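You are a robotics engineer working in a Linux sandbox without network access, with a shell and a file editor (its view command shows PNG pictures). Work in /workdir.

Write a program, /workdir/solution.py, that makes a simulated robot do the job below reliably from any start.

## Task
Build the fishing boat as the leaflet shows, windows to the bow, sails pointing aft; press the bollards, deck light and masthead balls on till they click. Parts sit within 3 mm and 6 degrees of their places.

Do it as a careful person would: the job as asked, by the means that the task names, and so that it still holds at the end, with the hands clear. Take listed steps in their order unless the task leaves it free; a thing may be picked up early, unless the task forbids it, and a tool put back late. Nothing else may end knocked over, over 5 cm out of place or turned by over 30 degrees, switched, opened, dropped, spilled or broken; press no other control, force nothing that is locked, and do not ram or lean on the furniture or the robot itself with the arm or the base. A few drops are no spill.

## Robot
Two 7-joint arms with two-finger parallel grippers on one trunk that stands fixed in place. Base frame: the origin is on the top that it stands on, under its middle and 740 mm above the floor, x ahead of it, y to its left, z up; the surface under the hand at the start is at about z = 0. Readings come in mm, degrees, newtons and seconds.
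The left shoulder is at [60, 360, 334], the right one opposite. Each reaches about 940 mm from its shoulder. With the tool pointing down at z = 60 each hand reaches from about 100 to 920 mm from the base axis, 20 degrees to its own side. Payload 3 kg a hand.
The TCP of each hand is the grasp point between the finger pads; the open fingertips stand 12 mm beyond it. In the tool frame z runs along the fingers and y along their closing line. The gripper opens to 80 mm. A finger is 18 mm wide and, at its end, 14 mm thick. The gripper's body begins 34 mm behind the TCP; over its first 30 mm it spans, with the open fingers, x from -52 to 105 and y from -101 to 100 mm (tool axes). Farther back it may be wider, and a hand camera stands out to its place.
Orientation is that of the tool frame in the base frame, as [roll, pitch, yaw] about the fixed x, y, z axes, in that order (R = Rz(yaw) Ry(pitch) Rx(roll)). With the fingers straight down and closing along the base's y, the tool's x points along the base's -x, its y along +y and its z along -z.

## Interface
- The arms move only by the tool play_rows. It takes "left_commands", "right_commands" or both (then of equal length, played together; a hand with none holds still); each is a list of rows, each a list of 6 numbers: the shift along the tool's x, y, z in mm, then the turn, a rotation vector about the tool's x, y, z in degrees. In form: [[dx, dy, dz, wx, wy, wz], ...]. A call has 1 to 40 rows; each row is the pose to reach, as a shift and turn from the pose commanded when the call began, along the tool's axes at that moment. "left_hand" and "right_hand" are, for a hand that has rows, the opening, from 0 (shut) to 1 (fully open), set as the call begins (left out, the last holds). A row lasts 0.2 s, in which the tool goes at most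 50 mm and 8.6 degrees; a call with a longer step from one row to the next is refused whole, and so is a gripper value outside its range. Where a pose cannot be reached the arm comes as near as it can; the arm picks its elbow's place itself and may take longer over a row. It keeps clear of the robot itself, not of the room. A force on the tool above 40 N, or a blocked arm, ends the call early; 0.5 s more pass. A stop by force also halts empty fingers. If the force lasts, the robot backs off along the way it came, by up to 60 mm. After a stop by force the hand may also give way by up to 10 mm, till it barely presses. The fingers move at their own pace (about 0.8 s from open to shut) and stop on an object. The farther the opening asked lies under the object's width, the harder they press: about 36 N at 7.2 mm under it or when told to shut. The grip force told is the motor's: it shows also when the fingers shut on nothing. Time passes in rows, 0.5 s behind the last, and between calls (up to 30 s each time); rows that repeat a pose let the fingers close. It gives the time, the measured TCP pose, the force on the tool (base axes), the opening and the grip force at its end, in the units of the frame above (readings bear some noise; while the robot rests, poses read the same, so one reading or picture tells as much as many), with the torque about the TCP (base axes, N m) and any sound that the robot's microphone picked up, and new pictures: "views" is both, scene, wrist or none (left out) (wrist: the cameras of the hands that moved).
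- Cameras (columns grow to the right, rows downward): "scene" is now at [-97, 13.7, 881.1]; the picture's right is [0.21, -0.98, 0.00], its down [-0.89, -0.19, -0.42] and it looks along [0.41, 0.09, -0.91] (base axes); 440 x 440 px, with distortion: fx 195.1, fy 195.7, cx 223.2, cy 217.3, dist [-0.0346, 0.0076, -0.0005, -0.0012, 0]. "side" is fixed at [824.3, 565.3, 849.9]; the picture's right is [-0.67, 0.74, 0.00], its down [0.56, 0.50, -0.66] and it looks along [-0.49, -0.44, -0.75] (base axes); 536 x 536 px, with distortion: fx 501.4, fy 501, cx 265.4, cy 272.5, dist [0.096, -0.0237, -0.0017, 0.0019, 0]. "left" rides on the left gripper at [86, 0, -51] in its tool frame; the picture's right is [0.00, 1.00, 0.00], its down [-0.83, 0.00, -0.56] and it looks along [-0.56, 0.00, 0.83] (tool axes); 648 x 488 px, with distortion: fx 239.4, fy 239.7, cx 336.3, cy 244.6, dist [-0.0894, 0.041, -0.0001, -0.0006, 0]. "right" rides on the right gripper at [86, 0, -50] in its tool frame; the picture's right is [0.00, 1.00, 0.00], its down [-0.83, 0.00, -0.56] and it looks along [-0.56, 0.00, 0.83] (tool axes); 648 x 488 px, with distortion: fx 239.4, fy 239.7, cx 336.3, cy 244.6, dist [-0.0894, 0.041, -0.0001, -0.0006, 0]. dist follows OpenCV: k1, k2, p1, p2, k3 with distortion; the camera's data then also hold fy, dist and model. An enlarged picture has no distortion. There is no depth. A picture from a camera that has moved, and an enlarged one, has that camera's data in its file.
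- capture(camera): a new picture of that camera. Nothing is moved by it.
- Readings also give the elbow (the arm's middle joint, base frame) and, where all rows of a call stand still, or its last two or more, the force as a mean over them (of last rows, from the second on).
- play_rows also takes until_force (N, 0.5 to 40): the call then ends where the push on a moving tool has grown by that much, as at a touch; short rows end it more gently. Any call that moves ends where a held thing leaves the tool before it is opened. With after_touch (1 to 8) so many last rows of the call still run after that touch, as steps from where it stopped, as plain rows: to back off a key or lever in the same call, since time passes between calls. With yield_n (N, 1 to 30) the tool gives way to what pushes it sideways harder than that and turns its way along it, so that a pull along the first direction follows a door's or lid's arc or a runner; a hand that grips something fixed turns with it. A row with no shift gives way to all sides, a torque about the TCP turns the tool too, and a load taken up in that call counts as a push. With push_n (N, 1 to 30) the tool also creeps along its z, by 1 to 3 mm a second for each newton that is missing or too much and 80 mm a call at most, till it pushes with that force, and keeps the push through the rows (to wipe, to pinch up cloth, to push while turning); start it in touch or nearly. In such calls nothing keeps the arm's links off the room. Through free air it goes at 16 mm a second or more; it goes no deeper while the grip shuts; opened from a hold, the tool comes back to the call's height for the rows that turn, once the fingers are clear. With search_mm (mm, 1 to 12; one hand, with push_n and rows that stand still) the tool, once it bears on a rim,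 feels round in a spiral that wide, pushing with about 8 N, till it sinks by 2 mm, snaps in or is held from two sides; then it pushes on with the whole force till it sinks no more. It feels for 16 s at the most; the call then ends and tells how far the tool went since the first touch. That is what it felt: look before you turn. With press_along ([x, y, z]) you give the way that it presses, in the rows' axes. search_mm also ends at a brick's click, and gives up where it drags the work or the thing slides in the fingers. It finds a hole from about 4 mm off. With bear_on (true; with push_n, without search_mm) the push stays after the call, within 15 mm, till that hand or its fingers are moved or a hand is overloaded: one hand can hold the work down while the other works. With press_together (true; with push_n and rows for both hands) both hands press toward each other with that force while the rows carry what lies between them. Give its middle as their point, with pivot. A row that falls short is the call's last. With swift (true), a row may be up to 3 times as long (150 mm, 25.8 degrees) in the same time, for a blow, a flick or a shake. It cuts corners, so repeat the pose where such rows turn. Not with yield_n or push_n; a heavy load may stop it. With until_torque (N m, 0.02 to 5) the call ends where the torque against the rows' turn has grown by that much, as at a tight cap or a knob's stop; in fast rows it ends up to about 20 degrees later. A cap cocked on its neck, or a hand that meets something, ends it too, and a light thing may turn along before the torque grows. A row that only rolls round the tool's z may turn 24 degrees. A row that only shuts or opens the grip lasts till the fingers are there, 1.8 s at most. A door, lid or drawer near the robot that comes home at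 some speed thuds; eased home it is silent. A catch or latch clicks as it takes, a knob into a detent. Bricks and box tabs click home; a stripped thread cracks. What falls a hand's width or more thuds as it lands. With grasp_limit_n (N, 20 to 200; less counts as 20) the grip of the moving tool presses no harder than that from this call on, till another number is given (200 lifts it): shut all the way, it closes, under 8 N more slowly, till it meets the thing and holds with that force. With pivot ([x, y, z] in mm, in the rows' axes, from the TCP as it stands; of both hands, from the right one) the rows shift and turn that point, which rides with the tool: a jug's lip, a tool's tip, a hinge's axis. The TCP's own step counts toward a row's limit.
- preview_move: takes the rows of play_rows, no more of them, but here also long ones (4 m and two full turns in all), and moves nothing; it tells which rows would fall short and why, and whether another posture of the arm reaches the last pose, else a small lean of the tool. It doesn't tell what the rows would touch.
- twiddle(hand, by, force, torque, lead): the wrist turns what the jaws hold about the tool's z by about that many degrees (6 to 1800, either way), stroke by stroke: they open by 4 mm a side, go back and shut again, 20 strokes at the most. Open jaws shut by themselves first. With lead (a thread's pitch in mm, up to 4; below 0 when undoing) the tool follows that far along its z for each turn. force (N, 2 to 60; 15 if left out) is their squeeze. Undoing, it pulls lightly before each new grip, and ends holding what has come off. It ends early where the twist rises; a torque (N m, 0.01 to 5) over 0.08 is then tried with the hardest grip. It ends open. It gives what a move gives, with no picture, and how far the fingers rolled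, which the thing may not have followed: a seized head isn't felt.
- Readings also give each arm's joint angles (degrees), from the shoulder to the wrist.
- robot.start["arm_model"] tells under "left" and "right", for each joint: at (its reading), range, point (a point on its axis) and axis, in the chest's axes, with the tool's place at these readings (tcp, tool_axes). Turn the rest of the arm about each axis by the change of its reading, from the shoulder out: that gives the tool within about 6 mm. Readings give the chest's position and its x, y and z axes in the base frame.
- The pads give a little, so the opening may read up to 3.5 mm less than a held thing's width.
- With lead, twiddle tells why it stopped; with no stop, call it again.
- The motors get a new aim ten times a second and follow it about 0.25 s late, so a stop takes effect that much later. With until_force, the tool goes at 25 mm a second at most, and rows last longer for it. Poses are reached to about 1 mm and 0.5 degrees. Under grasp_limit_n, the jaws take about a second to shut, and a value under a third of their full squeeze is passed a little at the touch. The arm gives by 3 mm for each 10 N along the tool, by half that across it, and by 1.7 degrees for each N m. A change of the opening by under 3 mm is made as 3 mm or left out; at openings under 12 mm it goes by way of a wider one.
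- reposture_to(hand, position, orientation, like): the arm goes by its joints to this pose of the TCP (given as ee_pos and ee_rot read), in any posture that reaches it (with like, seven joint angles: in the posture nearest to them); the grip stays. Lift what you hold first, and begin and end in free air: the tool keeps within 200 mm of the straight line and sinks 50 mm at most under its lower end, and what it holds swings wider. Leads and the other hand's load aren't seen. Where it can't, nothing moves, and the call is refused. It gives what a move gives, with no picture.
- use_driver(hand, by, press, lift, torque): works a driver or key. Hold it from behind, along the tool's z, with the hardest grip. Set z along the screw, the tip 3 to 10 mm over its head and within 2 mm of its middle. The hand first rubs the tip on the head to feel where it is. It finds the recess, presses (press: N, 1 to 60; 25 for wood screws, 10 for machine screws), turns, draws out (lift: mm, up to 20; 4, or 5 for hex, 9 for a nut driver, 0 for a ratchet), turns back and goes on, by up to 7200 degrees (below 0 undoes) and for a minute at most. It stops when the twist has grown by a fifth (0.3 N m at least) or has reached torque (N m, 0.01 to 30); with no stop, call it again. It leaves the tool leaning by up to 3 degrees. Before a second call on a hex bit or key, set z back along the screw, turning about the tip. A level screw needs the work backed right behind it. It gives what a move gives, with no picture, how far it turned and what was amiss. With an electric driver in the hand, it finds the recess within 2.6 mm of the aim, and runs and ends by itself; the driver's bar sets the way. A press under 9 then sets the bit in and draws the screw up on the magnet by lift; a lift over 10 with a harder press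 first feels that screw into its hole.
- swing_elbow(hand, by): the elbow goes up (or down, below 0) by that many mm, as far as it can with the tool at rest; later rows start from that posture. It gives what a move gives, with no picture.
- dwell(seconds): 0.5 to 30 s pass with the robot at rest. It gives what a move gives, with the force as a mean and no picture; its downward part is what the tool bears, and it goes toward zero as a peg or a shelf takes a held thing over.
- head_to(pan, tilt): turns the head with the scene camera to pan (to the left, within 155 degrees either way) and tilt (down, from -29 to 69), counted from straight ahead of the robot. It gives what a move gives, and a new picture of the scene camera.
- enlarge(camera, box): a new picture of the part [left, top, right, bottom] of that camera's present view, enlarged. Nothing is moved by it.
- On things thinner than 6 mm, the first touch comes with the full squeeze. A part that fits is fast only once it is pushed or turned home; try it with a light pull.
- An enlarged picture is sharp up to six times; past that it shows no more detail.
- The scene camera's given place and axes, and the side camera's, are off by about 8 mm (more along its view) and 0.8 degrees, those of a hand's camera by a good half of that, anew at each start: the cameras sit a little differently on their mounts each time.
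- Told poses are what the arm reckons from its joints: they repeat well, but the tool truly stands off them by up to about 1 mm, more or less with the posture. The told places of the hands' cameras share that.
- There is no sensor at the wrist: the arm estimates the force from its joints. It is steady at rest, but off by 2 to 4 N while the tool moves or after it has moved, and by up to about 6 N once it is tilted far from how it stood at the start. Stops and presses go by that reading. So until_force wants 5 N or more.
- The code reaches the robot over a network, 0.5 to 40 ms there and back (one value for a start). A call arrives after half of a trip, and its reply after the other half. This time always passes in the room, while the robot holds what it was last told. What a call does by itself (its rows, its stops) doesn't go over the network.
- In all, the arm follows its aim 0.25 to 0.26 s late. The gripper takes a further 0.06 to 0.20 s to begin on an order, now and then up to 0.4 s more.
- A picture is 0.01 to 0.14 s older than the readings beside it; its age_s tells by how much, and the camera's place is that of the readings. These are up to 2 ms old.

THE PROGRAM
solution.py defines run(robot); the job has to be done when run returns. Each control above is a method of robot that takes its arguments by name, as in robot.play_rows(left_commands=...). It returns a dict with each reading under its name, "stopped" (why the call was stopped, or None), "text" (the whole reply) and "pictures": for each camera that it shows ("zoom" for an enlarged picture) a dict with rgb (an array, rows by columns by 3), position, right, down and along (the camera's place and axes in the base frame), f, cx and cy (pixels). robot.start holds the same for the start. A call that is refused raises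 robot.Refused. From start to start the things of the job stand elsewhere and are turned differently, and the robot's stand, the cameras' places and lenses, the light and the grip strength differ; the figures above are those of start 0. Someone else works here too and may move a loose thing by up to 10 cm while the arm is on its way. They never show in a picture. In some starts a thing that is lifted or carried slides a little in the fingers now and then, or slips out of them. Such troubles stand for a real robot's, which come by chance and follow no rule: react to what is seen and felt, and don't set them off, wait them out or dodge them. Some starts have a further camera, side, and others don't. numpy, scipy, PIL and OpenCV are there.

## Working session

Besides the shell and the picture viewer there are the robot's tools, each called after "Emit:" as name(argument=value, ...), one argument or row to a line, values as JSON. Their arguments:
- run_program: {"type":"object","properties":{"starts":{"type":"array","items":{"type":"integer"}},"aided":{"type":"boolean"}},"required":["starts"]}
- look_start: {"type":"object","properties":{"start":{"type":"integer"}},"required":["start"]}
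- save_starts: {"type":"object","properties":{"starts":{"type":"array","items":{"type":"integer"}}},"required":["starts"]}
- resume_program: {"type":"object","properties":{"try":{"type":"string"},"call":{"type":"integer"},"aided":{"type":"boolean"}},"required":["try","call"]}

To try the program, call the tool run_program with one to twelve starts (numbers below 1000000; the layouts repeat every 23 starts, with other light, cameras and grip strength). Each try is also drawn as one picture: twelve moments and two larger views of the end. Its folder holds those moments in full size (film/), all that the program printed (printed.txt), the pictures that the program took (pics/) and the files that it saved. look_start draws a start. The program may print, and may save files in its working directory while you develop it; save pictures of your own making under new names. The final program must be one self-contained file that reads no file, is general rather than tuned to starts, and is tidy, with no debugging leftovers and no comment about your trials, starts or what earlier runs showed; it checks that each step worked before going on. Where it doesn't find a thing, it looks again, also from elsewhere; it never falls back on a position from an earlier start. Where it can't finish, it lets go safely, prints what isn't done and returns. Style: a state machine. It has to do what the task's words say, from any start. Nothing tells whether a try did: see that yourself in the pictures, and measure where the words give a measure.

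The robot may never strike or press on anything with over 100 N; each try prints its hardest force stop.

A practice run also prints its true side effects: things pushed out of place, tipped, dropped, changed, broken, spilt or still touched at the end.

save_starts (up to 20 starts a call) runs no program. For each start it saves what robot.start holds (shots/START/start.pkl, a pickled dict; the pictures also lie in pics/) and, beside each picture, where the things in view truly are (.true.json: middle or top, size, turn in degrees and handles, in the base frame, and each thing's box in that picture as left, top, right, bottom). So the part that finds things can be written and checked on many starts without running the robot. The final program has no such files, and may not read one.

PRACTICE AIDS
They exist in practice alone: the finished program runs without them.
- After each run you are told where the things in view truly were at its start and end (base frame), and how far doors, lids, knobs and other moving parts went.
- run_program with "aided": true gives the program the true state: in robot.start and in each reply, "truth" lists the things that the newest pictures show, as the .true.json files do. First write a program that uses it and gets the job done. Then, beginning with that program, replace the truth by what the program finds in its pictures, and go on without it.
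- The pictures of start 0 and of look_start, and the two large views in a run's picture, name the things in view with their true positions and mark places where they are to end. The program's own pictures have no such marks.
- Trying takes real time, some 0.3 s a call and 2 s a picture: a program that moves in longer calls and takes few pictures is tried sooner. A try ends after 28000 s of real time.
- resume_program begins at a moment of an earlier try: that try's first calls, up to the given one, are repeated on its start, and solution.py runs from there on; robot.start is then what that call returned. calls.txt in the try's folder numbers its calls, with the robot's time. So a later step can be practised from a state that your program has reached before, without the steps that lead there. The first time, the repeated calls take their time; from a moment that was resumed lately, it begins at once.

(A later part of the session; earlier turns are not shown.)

Emit:
run_program(
  starts=[144,145,146,147,149,150,153,154,155,157,158,160],
  aided=true,
)

```text
start 144: the program ran to its end; ended at 1575 s after 1084 calls; force stops 0; side effects: none; picture: runs/037_start144/film.png
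truly, at the start (base frame, mm): boat hull middle [287.0, 90.0, 68.0], turned -90.0 degrees; deckhouse middle [254.0, -197.0, 13.0], turned 1.0 degrees; wheelhouse middle [412.0, -202.0, 16.0], turned 171.0 degrees; cabin roof middle [46.0, -187.0, 8.0], turned -123.0 degrees; red side lamp middle [456.0, 266.0, 9.0], turned 133.0 degrees; green side lamp middle [190.0, 363.0, 9.0], turned 37.0 degrees; smokestack middle [461.0, -358.0, 23.0], turned -77.0 degrees; teal fish load middle [151.0, -91.0, 12.0], turned -122.0 degrees; orange fish load middle [479.0, -227.0, 12.0], turned -25.0 degrees; winch drum middle [161.0, 6.0, 11.0], turned 101.0 degrees; mast middle [442.0, 375.0, 82.0], turned -97.0 degrees; orange sail middle [377.0, 419.0, 54.0], turned -97.0 degrees; mast middle [460.0, 524.0, 82.0], turned -97.0 degrees; white sail middle [390.0, 522.0, 48.0], turned -97.0 degrees; mast collar middle [298.0, 448.0, 8.0], turned 40.0 degrees; deck light middle [259.0, -399.0, 8.0], turned -132.0 degrees
truly, at the end (base frame, mm): boat hull middle [287.0, 90.0, 68.0], turned -90.0 degrees; deckhouse middle [286.0, 157.0, 75.0], turned 91.0 degrees; wheelhouse middle [287.0, 134.0, 104.0], turned -90.0 degrees; cabin roof middle [287.0, 134.0, 128.0], turned -90.0 degrees; red side lamp middle [308.0, 134.0, 137.0], turned 90.0 degrees; green side lamp middle [267.0, 134.0, 137.0], turned 53.0 degrees; smokestack middle [287.0, 181.0, 111.0], turned 29.0 degrees; teal fish load middle [287.0, 79.0, 74.0], turned -90.0 degrees; orange fish load middle [288.0, 40.0, 74.0], turned -91.0 degrees; winch drum middle [288.0, -49.0, 73.0], turned 116.0 degrees; mast middle [289.0, -11.0, 132.0], turned -151.0 degrees; orange sail middle [289.0, 25.0, 144.0], turned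 -90.0 degrees; mast middle [286.0, 228.0, 132.0], turned -150.0 degrees; white sail middle [285.0, 252.0, 133.0], turned -89.0 degrees; mast collar middle [288.0, -12.0, 94.0], turned 175.0 degrees; deck light middle [287.0, 134.0, 139.0], turned 13.0 degrees
left 2 real 2794 | 8 [815] search: no free way for the left arm; [828] search: a part is nowhere to be seen; [952] search: a part is nowhere to be seen; [1082] search: a part is nowhere to be seen

start 145: the program ran to its end; ended at 1410 s after 587 calls; force stops 0; side effects: none; picture: runs/037_start145/film.png
truly, at the start (base frame, mm): boat hull middle [285.0, 40.0, 68.0], turned -90.0 degrees; deckhouse middle [150.0, -214.0, 13.0], turned 20.0 degrees; wheelhouse middle [97.0, -18.0, 16.0], turned 168.0 degrees; cabin roof middle [283.0, -199.0, 8.0], turned 127.0 degrees; red side lamp middle [172.0, 104.0, 9.0], turned 11.0 degrees; green side lamp middle [156.0, 272.0, 9.0], turned -146.0 degrees; smokestack middle [379.0, -442.0, 23.0], turned -139.0 degrees; teal fish load middle [463.0, -261.0, 12.0], turned -27.0 degrees; orange fish load middle [345.0, -301.0, 12.0], turned 32.0 degrees; winch drum middle [287.0, -291.0, 11.0], turned -14.0 degrees; mast middle [316.0, 334.0, 82.0], turned -104.0 degrees; orange sail middle [257.0, 386.0, 54.0], turned -104.0 degrees; mast middle [352.0, 480.0, 82.0], turned -104.0 degrees; white sail middle [282.0, 487.0, 48.0], turned -104.0 degrees; mast collar middle [534.0, 451.0, 8.0], turned 110.0 degrees; deck light middle [412.0, -13.0, 8.0], turned 101.0 degrees
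truly, at the end (base frame, mm): boat hull middle [285.0, 40.0, 68.0], turned -90.0 degrees; deckhouse middle [150.0, -214.0, 13.0], turned 20.0 degrees; wheelhouse middle [97.0, -18.0, 16.0], turned 168.0 degrees; cabin roof middle [283.0, -199.0, 8.0], turned 127.0 degrees; red side lamp middle [172.0, 104.0, 9.0], turned 11.0 degrees; green side lamp middle [156.0, 272.0, 9.0], turned -146.0 degrees; smokestack middle [379.0, -442.0, 23.0], turned -139.0 degrees; teal fish load middle [463.0, -261.0, 12.0], turned -27.0 degrees; orange fish load middle [492.0, -179.0, 19.0], turned -171.0 degrees; winch drum middle [285.0, -100.0, 73.0], turned 60.0 degrees; mast middle [316.0, 334.0, 82.0], turned -104.0 degrees; orange sail middle [257.0, 386.0, 54.0], turned -104.0 degrees; mast middle [352.0, 480.0, 82.0], turned -104.0 degrees; white sail middle [282.0, 487.0, 48.0], turned -104.0 degrees; mast collar middle [534.0, 451.0, 8.0], turned 110.0 degrees; deck light middle [412.0, -13.0, 8.0], turned 101.0 degrees
left 16 real 3190 | 1 [158] carry: a part slipped in the left hand

start 146: the program ran to its end; ended at 1122 s after 816 calls; force stops 0; side effects: none; picture: runs/037_start146/film.png
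truly, at the start (base frame, mm): boat hull middle [274.0, 70.0, 68.0], turned -87.0 degrees; deckhouse middle [309.0, -411.0, 13.0], turned 129.0 degrees; wheelhouse middle [72.0, -192.0, 16.0], turned 157.0 degrees; cabin roof middle [477.0, -67.0, 8.0], turned -123.0 degrees; red side lamp middle [498.0, 372.0, 9.0], turned 109.0 degrees; green side lamp middle [284.0, 375.0, 9.0], turned -95.0 degrees; smokestack middle [449.0, -243.0, 23.0], turned -73.0 degrees; teal fish load middle [165.0, 25.0, 12.0], turned 133.0 degrees; orange fish load middle [476.0, 117.0, 12.0], turned 156.0 degrees; winch drum middle [311.0, -288.0, 11.0], turned -143.0 degrees; mast middle [415.0, 360.0, 82.0], turned -90.0 degrees; orange sail middle [345.0, 396.0, 54.0], turned -90.0 degrees; mast middle [415.0, 510.0, 82.0], turned -90.0 degrees; white sail middle [345.0, 500.0, 48.0], turned -90.0 degrees; mast collar middle [77.0, 488.0, 8.0], turned 151.0 degrees; deck light middle [468.0, -327.0, 8.0], turned 87.0 degrees
truly, at the end (base frame, mm): boat hull middle [274.0, 68.0, 68.0], turned -87.0 degrees; deckhouse middle [270.0, 136.0, 75.0], turned -87.0 degrees; wheelhouse middle [271.0, 112.0, 104.0], turned -87.0 degrees; cabin roof middle [271.0, 112.0, 128.0], turned -87.0 degrees; red side lamp middle [291.0, 113.0, 137.0], turned 126.0 degrees; green side lamp middle [251.0, 111.0, 137.0], turned -122.0 degrees; smokestack middle [269.0, 159.0, 111.0], turned -69.0 degrees; teal fish load middle [275.0, 56.0, 74.0], turned 93.0 degrees; orange fish load middle [275.0, 19.0, 74.0], turned -87.0 degrees; winch drum middle [281.0, -71.0, 73.0], turned 159.0 degrees; mast middle [279.0, -32.0, 132.0], turned 85.0 degrees; orange sail middle [277.0, 4.0, 143.0],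 turned -86.0 degrees; mast middle [267.0, 205.0, 132.0], turned -164.0 degrees; white sail middle [265.0, 229.0, 133.0], turned -87.0 degrees; mast collar middle [279.0, -33.0, 94.0], turned 113.0 degrees; deck light middle [271.0, 111.0, 140.0], turned 3.0 degrees
left 0 real 2473 | 2 [504] take: the fingers didn't get round the part; [575] carry: a part slipped in the left hand

start 147: the program ran to its end; ended at 1177 s after 856 calls; force stops 0; side effects: none; picture: runs/037_start147/film.png
truly, at the start (base frame, mm): boat hull middle [272.0, 96.0, 68.0], turned -88.0 degrees; deckhouse middle [323.0, -319.0, 13.0], turned 134.0 degrees; wheelhouse middle [41.0, -188.0, 16.0], turned -138.0 degrees; cabin roof middle [280.0, -149.0, 8.0], turned 18.0 degrees; red side lamp middle [514.0, 158.0, 9.0], turned -64.0 degrees; green side lamp middle [265.0, 398.0, 9.0], turned -100.0 degrees; smokestack middle [375.0, -156.0, 23.0], turned 108.0 degrees; teal fish load middle [465.0, -163.0, 12.0], turned 118.0 degrees; orange fish load middle [563.0, -292.0, 12.0], turned 23.0 degrees; winch drum middle [144.0, -209.0, 11.0], turned 142.0 degrees; mast middle [415.0, 346.0, 82.0], turned -88.0 degrees; orange sail middle [343.0, 379.0, 54.0], turned -88.0 degrees; mast middle [408.0, 496.0, 82.0], turned -88.0 degrees; white sail middle [339.0, 483.0, 48.0], turned -88.0 degrees; mast collar middle [171.0, 358.0, 8.0], turned -156.0 degrees; deck light middle [465.0, 156.0, 8.0], turned 172.0 degrees
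truly, at the end (base frame, mm): boat hull middle [272.0, 96.0, 68.0], turned -88.0 degrees; deckhouse middle [270.0, 164.0, 75.0], turned -88.0 degrees; wheelhouse middle [271.0, 140.0, 104.0], turned -88.0 degrees; cabin roof middle [270.0, 140.0, 128.0], turned 92.0 degrees; red side lamp middle [290.0, 141.0, 137.0], turned -77.0 degrees; green side lamp middle [249.0, 140.0, 137.0], turned -68.0 degrees; smokestack middle [269.0, 187.0, 111.0], turned 155.0 degrees; teal fish load middle [273.0, 84.0, 74.0], turned 92.0 degrees; orange fish load middle [274.0, 47.0, 74.0], turned 92.0 degrees; winch drum middle [277.0, -43.0, 73.0], turned -126.0 degrees; mast middle [275.0, -3.0, 132.0], turned -89.0 degrees; orange sail middle [275.0, 33.0, 143.0], turned -89.0 degrees; mast middle [268.0, 234.0, 132.0], turned -132.0 degrees; white sail middle [266.0, 258.0, 134.0], turned -86.0 degrees; mast collar middle [275.0, -4.0, 94.0], turned -148.0 degrees; deck light middle [271.0, 140.0, 140.0], turned -1.0 degrees
left 0 real 2532 | 3 [231] take: a part slipped in the right hand; [381] take: a part slipped in the left hand; [631] carry: a part slipped in the left hand

start 149: the program ran to its end; ended at 972 s after 644 calls; force stops 0; side effects: none; picture: runs/037_start149/film.png
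truly, at the start (base frame, mm): boat hull middle [258.0, 48.0, 68.0], turned -89.0 degrees; deckhouse middle [443.0, -336.0, 13.0], turned -78.0 degrees; wheelhouse middle [249.0, -294.0, 16.0], turned -93.0 degrees; cabin roof middle [521.0, -177.0, 8.0], turned 100.0 degrees; red side lamp middle [390.0, 169.0, 9.0], turned -25.0 degrees; green side lamp middle [391.0, 92.0, 9.0], turned 151.0 degrees; smokestack middle [412.0, -150.0, 23.0], turned -150.0 degrees; teal fish load middle [390.0, -63.0, 12.0], turned 108.0 degrees; orange fish load middle [355.0, -171.0, 12.0], turned 10.0 degrees; winch drum middle [155.0, -72.0, 11.0], turned 137.0 degrees; mast middle [338.0, 399.0, 82.0], turned -87.0 degrees; orange sail middle [266.0, 431.0, 54.0], turned -87.0 degrees; mast middle [329.0, 549.0, 82.0], turned -87.0 degrees; white sail middle [260.0, 535.0, 48.0], turned -87.0 degrees; mast collar middle [498.0, 440.0, 8.0], turned 72.0 degrees; deck light middle [298.0, -392.0, 8.0], turned -27.0 degrees
truly, at the end (base frame, mm): boat hull middle [258.0, 48.0, 68.0], turned -89.0 degrees; deckhouse middle [257.0, 114.0, 75.0], turned -89.0 degrees; wheelhouse middle [258.0, 91.0, 104.0], turned -90.0 degrees; cabin roof middle [258.0, 91.0, 128.0], turned 91.0 degrees; red side lamp middle [278.0, 92.0, 137.0], turned -9.0 degrees; green side lamp middle [237.0, 91.0, 137.0], turned 137.0 degrees; smokestack middle [257.0, 138.0, 111.0], turned -119.0 degrees; teal fish load middle [259.0, 36.0, 74.0], turned 91.0 degrees; orange fish load middle [259.0, -2.0, 74.0], turned 90.0 degrees; winch drum middle [261.0, -92.0, 73.0], turned -163.0 degrees; mast middle [260.0, -53.0, 132.0], turned 37.0 degrees; orange sail middle [489.0, -210.0, 5.0], turned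 93.0 degrees; mast middle [256.0, 184.0, 132.0], turned -166.0 degrees; white sail middle [260.0, 535.0, 48.0], turned -87.0 degrees; mast collar middle [260.0, -53.0, 94.0], turned 88.0 degrees; deck light middle [258.0, 92.0, 139.0], turned 15.0 degrees
left 4 real 2077 | 11 [582] take: the grip missed the part; [597] take: the grip missed the part; [612] take: the grip missed the part; [639] take: the grip missed the part

start 150: the program ran to its end; ended at 1050 s after 773 calls; force stops 0; side effects: none; picture: runs/037_start150/film.png
truly, at the start (base frame, mm): boat hull middle [295.0, 3.0, 68.0], turned -88.0 degrees; deckhouse middle [48.0, -111.0, 13.0], turned 36.0 degrees; wheelhouse middle [335.0, -376.0, 16.0], turned 155.0 degrees; cabin roof middle [175.0, -126.0, 8.0], turned 85.0 degrees; red side lamp middle [95.0, 75.0, 9.0], turned -39.0 degrees; green side lamp middle [167.0, 157.0, 9.0], turned -86.0 degrees; smokestack middle [463.0, -115.0, 23.0], turned -26.0 degrees; teal fish load middle [173.0, -277.0, 12.0], turned -47.0 degrees; orange fish load middle [361.0, -279.0, 12.0], turned -16.0 degrees; winch drum middle [412.0, -342.0, 11.0], turned 153.0 degrees; mast middle [461.0, 268.0, 82.0], turned -114.0 degrees; orange sail middle [411.0, 330.0, 54.0], turned -114.0 degrees; mast middle [522.0, 405.0, 82.0], turned -114.0 degrees; white sail middle [454.0, 424.0, 48.0], turned -114.0 degrees; mast collar middle [277.0, 297.0, 8.0], turned -173.0 degrees; deck light middle [216.0, -397.0, 8.0], turned -89.0 degrees
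truly, at the end (base frame, mm): boat hull middle [295.0, 3.0, 68.0], turned -88.0 degrees; deckhouse middle [293.0, 71.0, 75.0], turned 92.0 degrees; wheelhouse middle [293.0, 47.0, 104.0], turned -88.0 degrees; cabin roof middle [293.0, 47.0, 128.0], turned -88.0 degrees; red side lamp middle [313.0, 48.0, 137.0], turned -54.0 degrees; green side lamp middle [273.0, 47.0, 137.0], turned 123.0 degrees; smokestack middle [292.0, 94.0, 111.0], turned -9.0 degrees; teal fish load middle [296.0, -8.0, 74.0], turned -87.0 degrees; orange fish load middle [297.0, -46.0, 74.0], turned -88.0 degrees; winch drum middle [300.0, -136.0, 73.0], turned 156.0 degrees; mast middle [299.0, -96.0, 132.0], turned -147.0 degrees; orange sail middle [299.0, -61.0, 143.0], turned -89.0 degrees; mast middle [290.0, 141.0, 132.0], turned -149.0 degrees; white sail middle [289.0, 165.0, 133.0], turned -89.0 degrees; mast collar middle [300.0, -98.0, 94.0], turned -171.0 degrees; deck light middle [293.0, 47.0, 140.0], turned -12.0 degrees
left 0 real 2367 | 3 [135] take: the part is not where it was; [536] carry: a part slipped in the right hand; [638] take: a part slipped in the right hand

start 153: the program ran to its end; ended at 1185 s after 902 calls; force stops 1, the hardest at 94 N; side effects: none; picture: runs/037_start153/film.png
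truly, at the start (base frame, mm): boat hull middle [268.0, 93.0, 68.0], turned -96.0 degrees; deckhouse middle [209.0, -266.0, 13.0], turned 116.0 degrees; wheelhouse middle [225.0, -166.0, 16.0], turned -6.0 degrees; cabin roof middle [315.0, -393.0, 8.0], turned 175.0 degrees; red side lamp middle [378.0, 45.0, 9.0], turned -175.0 degrees; green side lamp middle [263.0, 454.0, 9.0], turned 68.0 degrees; smokestack middle [72.0, -52.0, 23.0], turned -66.0 degrees; teal fish load middle [475.0, -65.0, 12.0], turned -49.0 degrees; orange fish load middle [410.0, -222.0, 12.0], turned -121.0 degrees; winch drum middle [445.0, 78.0, 11.0], turned 164.0 degrees; mast middle [481.0, 364.0, 82.0], turned -106.0 degrees; orange sail middle [423.0, 417.0, 54.0], turned -106.0 degrees; mast middle [521.0, 508.0, 82.0], turned -106.0 degrees; white sail middle [451.0, 517.0, 48.0], turned -106.0 degrees; mast collar middle [152.0, 146.0, 8.0], turned 5.0 degrees; deck light middle [63.0, -109.0, 8.0], turned 172.0 degrees
truly, at the end (base frame, mm): boat hull middle [298.0, 79.0, 68.0], turned -108.0 degrees; deckhouse middle [209.0, -266.0, 13.0], turned 116.0 degrees; wheelhouse middle [225.0, -166.0, 16.0], turned -6.0 degrees; cabin roof middle [315.0, -393.0, 8.0], turned 175.0 degrees; red side lamp middle [378.0, 45.0, 9.0], turned -175.0 degrees; green side lamp middle [263.0, 454.0, 9.0], turned 68.0 degrees; smokestack middle [72.0, -52.0, 23.0], turned -66.0 degrees; teal fish load middle [475.0, -65.0, 12.0], turned -49.0 degrees; orange fish load middle [410.0, -222.0, 12.0], turned -121.0 degrees; winch drum middle [239.0, -49.0, 73.0], turned 123.0 degrees; mast middle [481.0, 364.0, 82.0], turned -106.0 degrees; orange sail middle [423.0, 417.0, 54.0],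 turned -106.0 degrees; mast middle [521.0, 508.0, 82.0], turned -106.0 degrees; white sail middle [451.0, 517.0, 48.0], turned -106.0 degrees; mast collar middle [152.0, 146.0, 8.0], turned 5.0 degrees; deck light middle [63.0, -109.0, 8.0], turned 172.0 degrees
left 18 real 3045 | 5 [426] search: a part is nowhere to be seen; [555] search: a part is nowhere to be seen; [752] search: a part is nowhere to be seen; [900] search: a part is nowhere to be seen

start 154: the program ran to its end; ended at 944 s after 704 calls; force stops 0; side effects: none; picture: runs/037_start154/film.png
truly, at the start (base frame, mm): boat hull middle [285.0, -11.0, 68.0], turned -90.0 degrees; deckhouse middle [162.0, -125.0, 13.0], turned 55.0 degrees; wheelhouse middle [251.0, -278.0, 16.0], turned 153.0 degrees; cabin roof middle [417.0, -86.0, 8.0], turned 146.0 degrees; red side lamp middle [428.0, 150.0, 9.0], turned -115.0 degrees; green side lamp middle [577.0, 330.0, 9.0], turned 85.0 degrees; smokestack middle [296.0, -417.0, 23.0], turned -30.0 degrees; teal fish load middle [426.0, 46.0, 12.0], turned 162.0 degrees; orange fish load middle [393.0, -356.0, 12.0], turned -139.0 degrees; winch drum middle [507.0, -44.0, 11.0], turned -124.0 degrees; mast middle [348.0, 286.0, 82.0], turned -113.0 degrees; orange sail middle [298.0, 346.0, 54.0], turned -113.0 degrees; mast middle [407.0, 424.0, 82.0], turned -113.0 degrees; white sail middle [338.0, 442.0, 48.0], turned -113.0 degrees; mast collar middle [145.0, 10.0, 8.0], turned -126.0 degrees; deck light middle [184.0, -471.0, 8.0], turned 38.0 degrees
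truly, at the end (base frame, mm): boat hull middle [285.0, -11.0, 68.0], turned -90.0 degrees; deckhouse middle [285.0, 57.0, 75.0], turned -90.0 degrees; wheelhouse middle [285.0, 33.0, 104.0], turned -90.0 degrees; cabin roof middle [285.0, 34.0, 128.0], turned 89.0 degrees; red side lamp middle [306.0, 34.0, 137.0], turned -85.0 degrees; green side lamp middle [265.0, 34.0, 137.0], turned 69.0 degrees; smokestack middle [285.0, 81.0, 111.0], turned -105.0 degrees; teal fish load middle [285.0, -22.0, 74.0], turned 90.0 degrees; orange fish load middle [284.0, -60.0, 74.0], turned -90.0 degrees; winch drum middle [285.0, -150.0, 73.0], turned -170.0 degrees; mast middle [285.0, -112.0, 132.0], turned 163.0 degrees; orange sail middle [238.0, 252.0, 15.0], turned -93.0 degrees; mast middle [285.0, 126.0, 132.0], turned -120.0 degrees; white sail middle [338.0, 442.0, 48.0], turned -113.0 degrees; mast collar middle [285.0, -112.0, 94.0], turned -37.0 degrees; deck light middle [285.0, 33.0, 139.0], turned -132.0 degrees
left 4 real 1931 | 14 [664] take: the part is not where it was; [670] take: the part is not where it was; [676] take: the part is not where it was; [698] take: the part is not where it was

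start 155: the program ran to its end; ended at 873 s after 639 calls; force stops 0; side effects: none; picture: runs/037_start155/film.png
truly, at the start (base frame, mm): boat hull middle [234.0, 77.0, 68.0], turned -87.0 degrees; deckhouse middle [256.0, -187.0, 13.0], turned 27.0 degrees; wheelhouse middle [355.0, -150.0, 16.0], turned 59.0 degrees; cabin roof middle [268.0, -446.0, 8.0], turned -150.0 degrees; red side lamp middle [348.0, 67.0, 9.0], turned -176.0 degrees; green side lamp middle [139.0, -4.0, 9.0], turned -133.0 degrees; smokestack middle [437.0, -340.0, 23.0], turned 142.0 degrees; teal fish load middle [73.0, -149.0, 12.0], turned -7.0 degrees; orange fish load middle [277.0, -345.0, 12.0], turned 110.0 degrees; winch drum middle [110.0, -92.0, 11.0], turned 39.0 degrees; mast middle [273.0, 314.0, 82.0], turned -105.0 degrees; orange sail middle [214.0, 366.0, 54.0], turned -105.0 degrees; mast middle [311.0, 459.0, 82.0], turned -105.0 degrees; white sail middle [240.0, 467.0, 48.0], turned -105.0 degrees; mast collar middle [400.0, 447.0, 8.0], turned -39.0 degrees; deck light middle [432.0, -218.0, 8.0], turned 39.0 degrees
truly, at the end (base frame, mm): boat hull middle [234.0, 77.0, 68.0], turned -87.0 degrees; deckhouse middle [230.0, 145.0, 75.0], turned -86.0 degrees; wheelhouse middle [231.0, 121.0, 104.0], turned -87.0 degrees; cabin roof middle [231.0, 122.0, 128.0], turned 93.0 degrees; red side lamp middle [252.0, 123.0, 137.0], turned -158.0 degrees; green side lamp middle [210.0, 120.0, 137.0], turned -177.0 degrees; smokestack middle [228.0, 168.0, 111.0], turned -139.0 degrees; teal fish load middle [234.0, 66.0, 74.0], turned -87.0 degrees; orange fish load middle [238.0, 29.0, 74.0], turned 93.0 degrees; winch drum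 middle [242.0, -62.0, 73.0], turned 72.0 degrees; mast middle [240.0, -21.0, 132.0], turned -45.0 degrees; orange sail middle [239.0, 15.0, 143.0], turned -87.0 degrees; mast middle [225.0, 215.0, 132.0], turned -12.0 degrees; white sail middle [224.0, 239.0, 133.0], turned -86.0 degrees; mast collar middle [240.0, -23.0, 94.0], turned -123.0 degrees; deck light middle [231.0, 121.0, 139.0], turned 4.0 degrees
left 0 real 1878 | 2 [173] carry: a part slipped in the left hand; [447] carry: a part slipped in the right hand

start 157: the program ran to its end; ended at 988 s after 716 calls; force stops 0; side effects: none; picture: runs/037_start157/film.png
truly, at the start (base frame, mm): boat hull middle [285.0, -11.0, 68.0], turned -90.0 degrees; deckhouse middle [143.0, 10.0, 13.0], turned 59.0 degrees; wheelhouse middle [218.0, -324.0, 16.0], turned -24.0 degrees; cabin roof middle [341.0, -454.0, 8.0], turned -81.0 degrees; red side lamp middle [305.0, 451.0, 9.0], turned 92.0 degrees; green side lamp middle [571.0, 376.0, 9.0], turned 127.0 degrees; smokestack middle [460.0, -133.0, 23.0], turned -24.0 degrees; teal fish load middle [524.0, -416.0, 12.0], turned 36.0 degrees; orange fish load middle [379.0, -271.0, 12.0], turned -17.0 degrees; winch drum middle [389.0, -338.0, 11.0], turned 111.0 degrees; mast middle [485.0, 270.0, 82.0], turned -81.0 degrees; orange sail middle [410.0, 295.0, 54.0], turned -81.0 degrees; mast middle [462.0, 418.0, 82.0], turned -81.0 degrees; white sail middle [394.0, 398.0, 48.0], turned -81.0 degrees; mast collar middle [294.0, 212.0, 8.0], turned 176.0 degrees; deck light middle [278.0, -235.0, 8.0], turned 64.0 degrees
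truly, at the end (base frame, mm): boat hull middle [285.0, -11.0, 68.0], turned -90.0 degrees; deckhouse middle [285.0, 57.0, 75.0], turned -90.0 degrees; wheelhouse middle [285.0, 34.0, 104.0], turned -90.0 degrees; cabin roof middle [285.0, 34.0, 128.0], turned 90.0 degrees; red side lamp middle [305.0, 34.0, 137.0], turned 92.0 degrees; green side lamp middle [264.0, 34.0, 137.0], turned 67.0 degrees; smokestack middle [285.0, 80.0, 111.0], turned 6.0 degrees; teal fish load middle [285.0, -22.0, 74.0], turned 90.0 degrees; orange fish load middle [284.0, -61.0, 74.0], turned -90.0 degrees; winch drum middle [285.0, -150.0, 73.0], turned 80.0 degrees; mast middle [286.0, -110.0, 132.0], turned -153.0 degrees; orange sail middle [286.0, -75.0, 143.0], turned -90.0 degrees; mast middle [285.0, 127.0, 132.0], turned -132.0 degrees; white sail middle [285.0, 152.0, 133.0], turned -90.0 degrees; mast collar middle [285.0, -112.0, 94.0], turned 147.0 degrees; deck light middle [285.0, 33.0, 139.0], turned 12.0 degrees
left 0 real 2143 | 2 [302] take: a part slipped in the left hand; [380] take: a part slipped in the left hand

start 158: the program ran to its end; ended at 1119 s after 757 calls; force stops 0; side effects: none; picture: runs/037_start158/film.png
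truly, at the start (base frame, mm): boat hull middle [256.0, -40.0, 68.0], turned -95.0 degrees; deckhouse middle [136.0, -500.0, 13.0], turned -59.0 degrees; wheelhouse middle [244.0, -491.0, 16.0], turned 20.0 degrees; cabin roof middle [513.0, -248.0, 8.0], turned -16.0 degrees; red side lamp middle [375.0, 143.0, 9.0], turned 167.0 degrees; green side lamp middle [584.0, 345.0, 9.0], turned -1.0 degrees; smokestack middle [239.0, -286.0, 23.0], turned -13.0 degrees; teal fish load middle [407.0, 33.0, 12.0], turned -107.0 degrees; orange fish load middle [417.0, -123.0, 12.0], turned -85.0 degrees; winch drum middle [578.0, -301.0, 11.0], turned 3.0 degrees; mast middle [368.0, 242.0, 82.0], turned -102.0 degrees; orange sail middle [307.0, 291.0, 54.0], turned -102.0 degrees; mast middle [399.0, 388.0, 82.0], turned -102.0 degrees; white sail middle [328.0, 393.0, 48.0], turned -102.0 degrees; mast collar middle [454.0, 196.0, 8.0], turned 92.0 degrees; deck light middle [535.0, -361.0, 8.0], turned -172.0 degrees
truly, at the end (base frame, mm): boat hull middle [256.0, -40.0, 68.0], turned -95.0 degrees; deckhouse middle [262.0, 27.0, 75.0], turned 85.0 degrees; wheelhouse middle [467.0, -270.0, 21.0], turned -145.0 degrees; cabin roof middle [514.0, -248.0, 8.0], turned -18.0 degrees; red side lamp middle [375.0, 143.0, 9.0], turned 167.0 degrees; smokestack middle [264.0, 50.0, 111.0], turned 57.0 degrees; teal fish load middle [255.0, -52.0, 74.0], turned 85.0 degrees; orange fish load middle [252.0, -90.0, 74.0], turned -95.0 degrees; winch drum middle [243.0, -179.0, 73.0], turned -14.0 degrees; mast middle [368.0, 242.0, 82.0], turned -102.0 degrees; orange sail middle [307.0, 291.0, 54.0], turned -102.0 degrees; mast middle [399.0, 388.0, 82.0], turned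 -102.0 degrees; white sail middle [328.0, 393.0, 48.0], turned -102.0 degrees; mast collar middle [454.0, 196.0, 8.0], turned 92.0 degrees; deck light middle [535.0, -361.0, 8.0], turned -172.0 degrees; bollard middle [297.0, 122.0, 71.0], turned -139.0 degrees
left 12 real 2494 | 3 [275] carry: a part slipped in the right hand; [391] search: a part is nowhere to be seen; [706] search: a part is nowhere to be seen

start 160: the simulator could not run this start; take another
```

```bash
cd /workdir; ls runs | tail -14; wc -l src/*.py; cat dev/opt.py; cat dev/seg.sh; grep -n -E "BLOCKED|EXC|STOPPED|FORCED" runs/037_start153/log.txt | cut -c1-220 | head -40
```

```text
036_start73
036_start96
037_start144
037_start145
037_start146
037_start147
037_start149
037_start150
037_start153
037_start154
037_start155
037_start157
037_start158
037_start160
    99 src/a_geometry.py
   151 src/b_shapes.py
   255 src/c_vision.py
   218 src/d_kit.py
   173 src/e_arm.py
   261 src/f_world.py
   436 src/g_plan.py
   235 src/h_hand.py
    21 src/head.py
   576 src/i_scout.py
   581 src/j_builder.py
  3006 total
OPT['stop']=None
ATTEMPTS=30
OPT['drops']=[['fore mast','aft mast','orange sail','white sail','orange sail','white sail'],['teal fish load','orange fish load','port bollard','deck light','fore masthead ball','green side lamp','wheelhouse','deckhouse','cabin roof']]
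OPT['lift']=0.3
OPT['seed']=5
#!/bin/bash
# seg.sh RUN_START from to : compact log lines between two call numbers
d=$(ls -d /workdir/runs/$(printf %03d ${1%_*})_start${1#*_}); python3 - "$d/log.txt" $2 $3 "$4" <<'PY'
import sys,re
f,a,b,pat=sys.argv[1],int(sys.argv[2]),int(sys.argv[3]),sys.argv[4]
for l in open(f):
    m=re.match(r'\s*\[(\d+)\]',l)
    if m and a<=int(m[1])<=b and not re.search('examine|ringed|find:|track:|settle',l) and (not pat or re.search(pat,l)):
        l=re.sub(r'-?0\.0\b(?!\d)','0',l); l=re.sub(r'\s+',' ',l).replace('until_force','uf').replace('-0. ','0 ').replace(' 0. ',' 0 '); l=re.sub(r' \d+\.\ds ?$','',l)
        print(l.strip()[:175])
PY
329:[124] FORCED DROP port bollard (393.37 213.09 112.04 | yaw -175.6 lean 0.3)
332:[126] BLOCKED a part slipped in the right hand
802:[426] BLOCKED a part is nowhere to be seen
1013:[555] BLOCKED a part is nowhere to be seen
1360:[752] BLOCKED a part is nowhere to be seen
1596:[900] BLOCKED a part is nowhere to be seen
```

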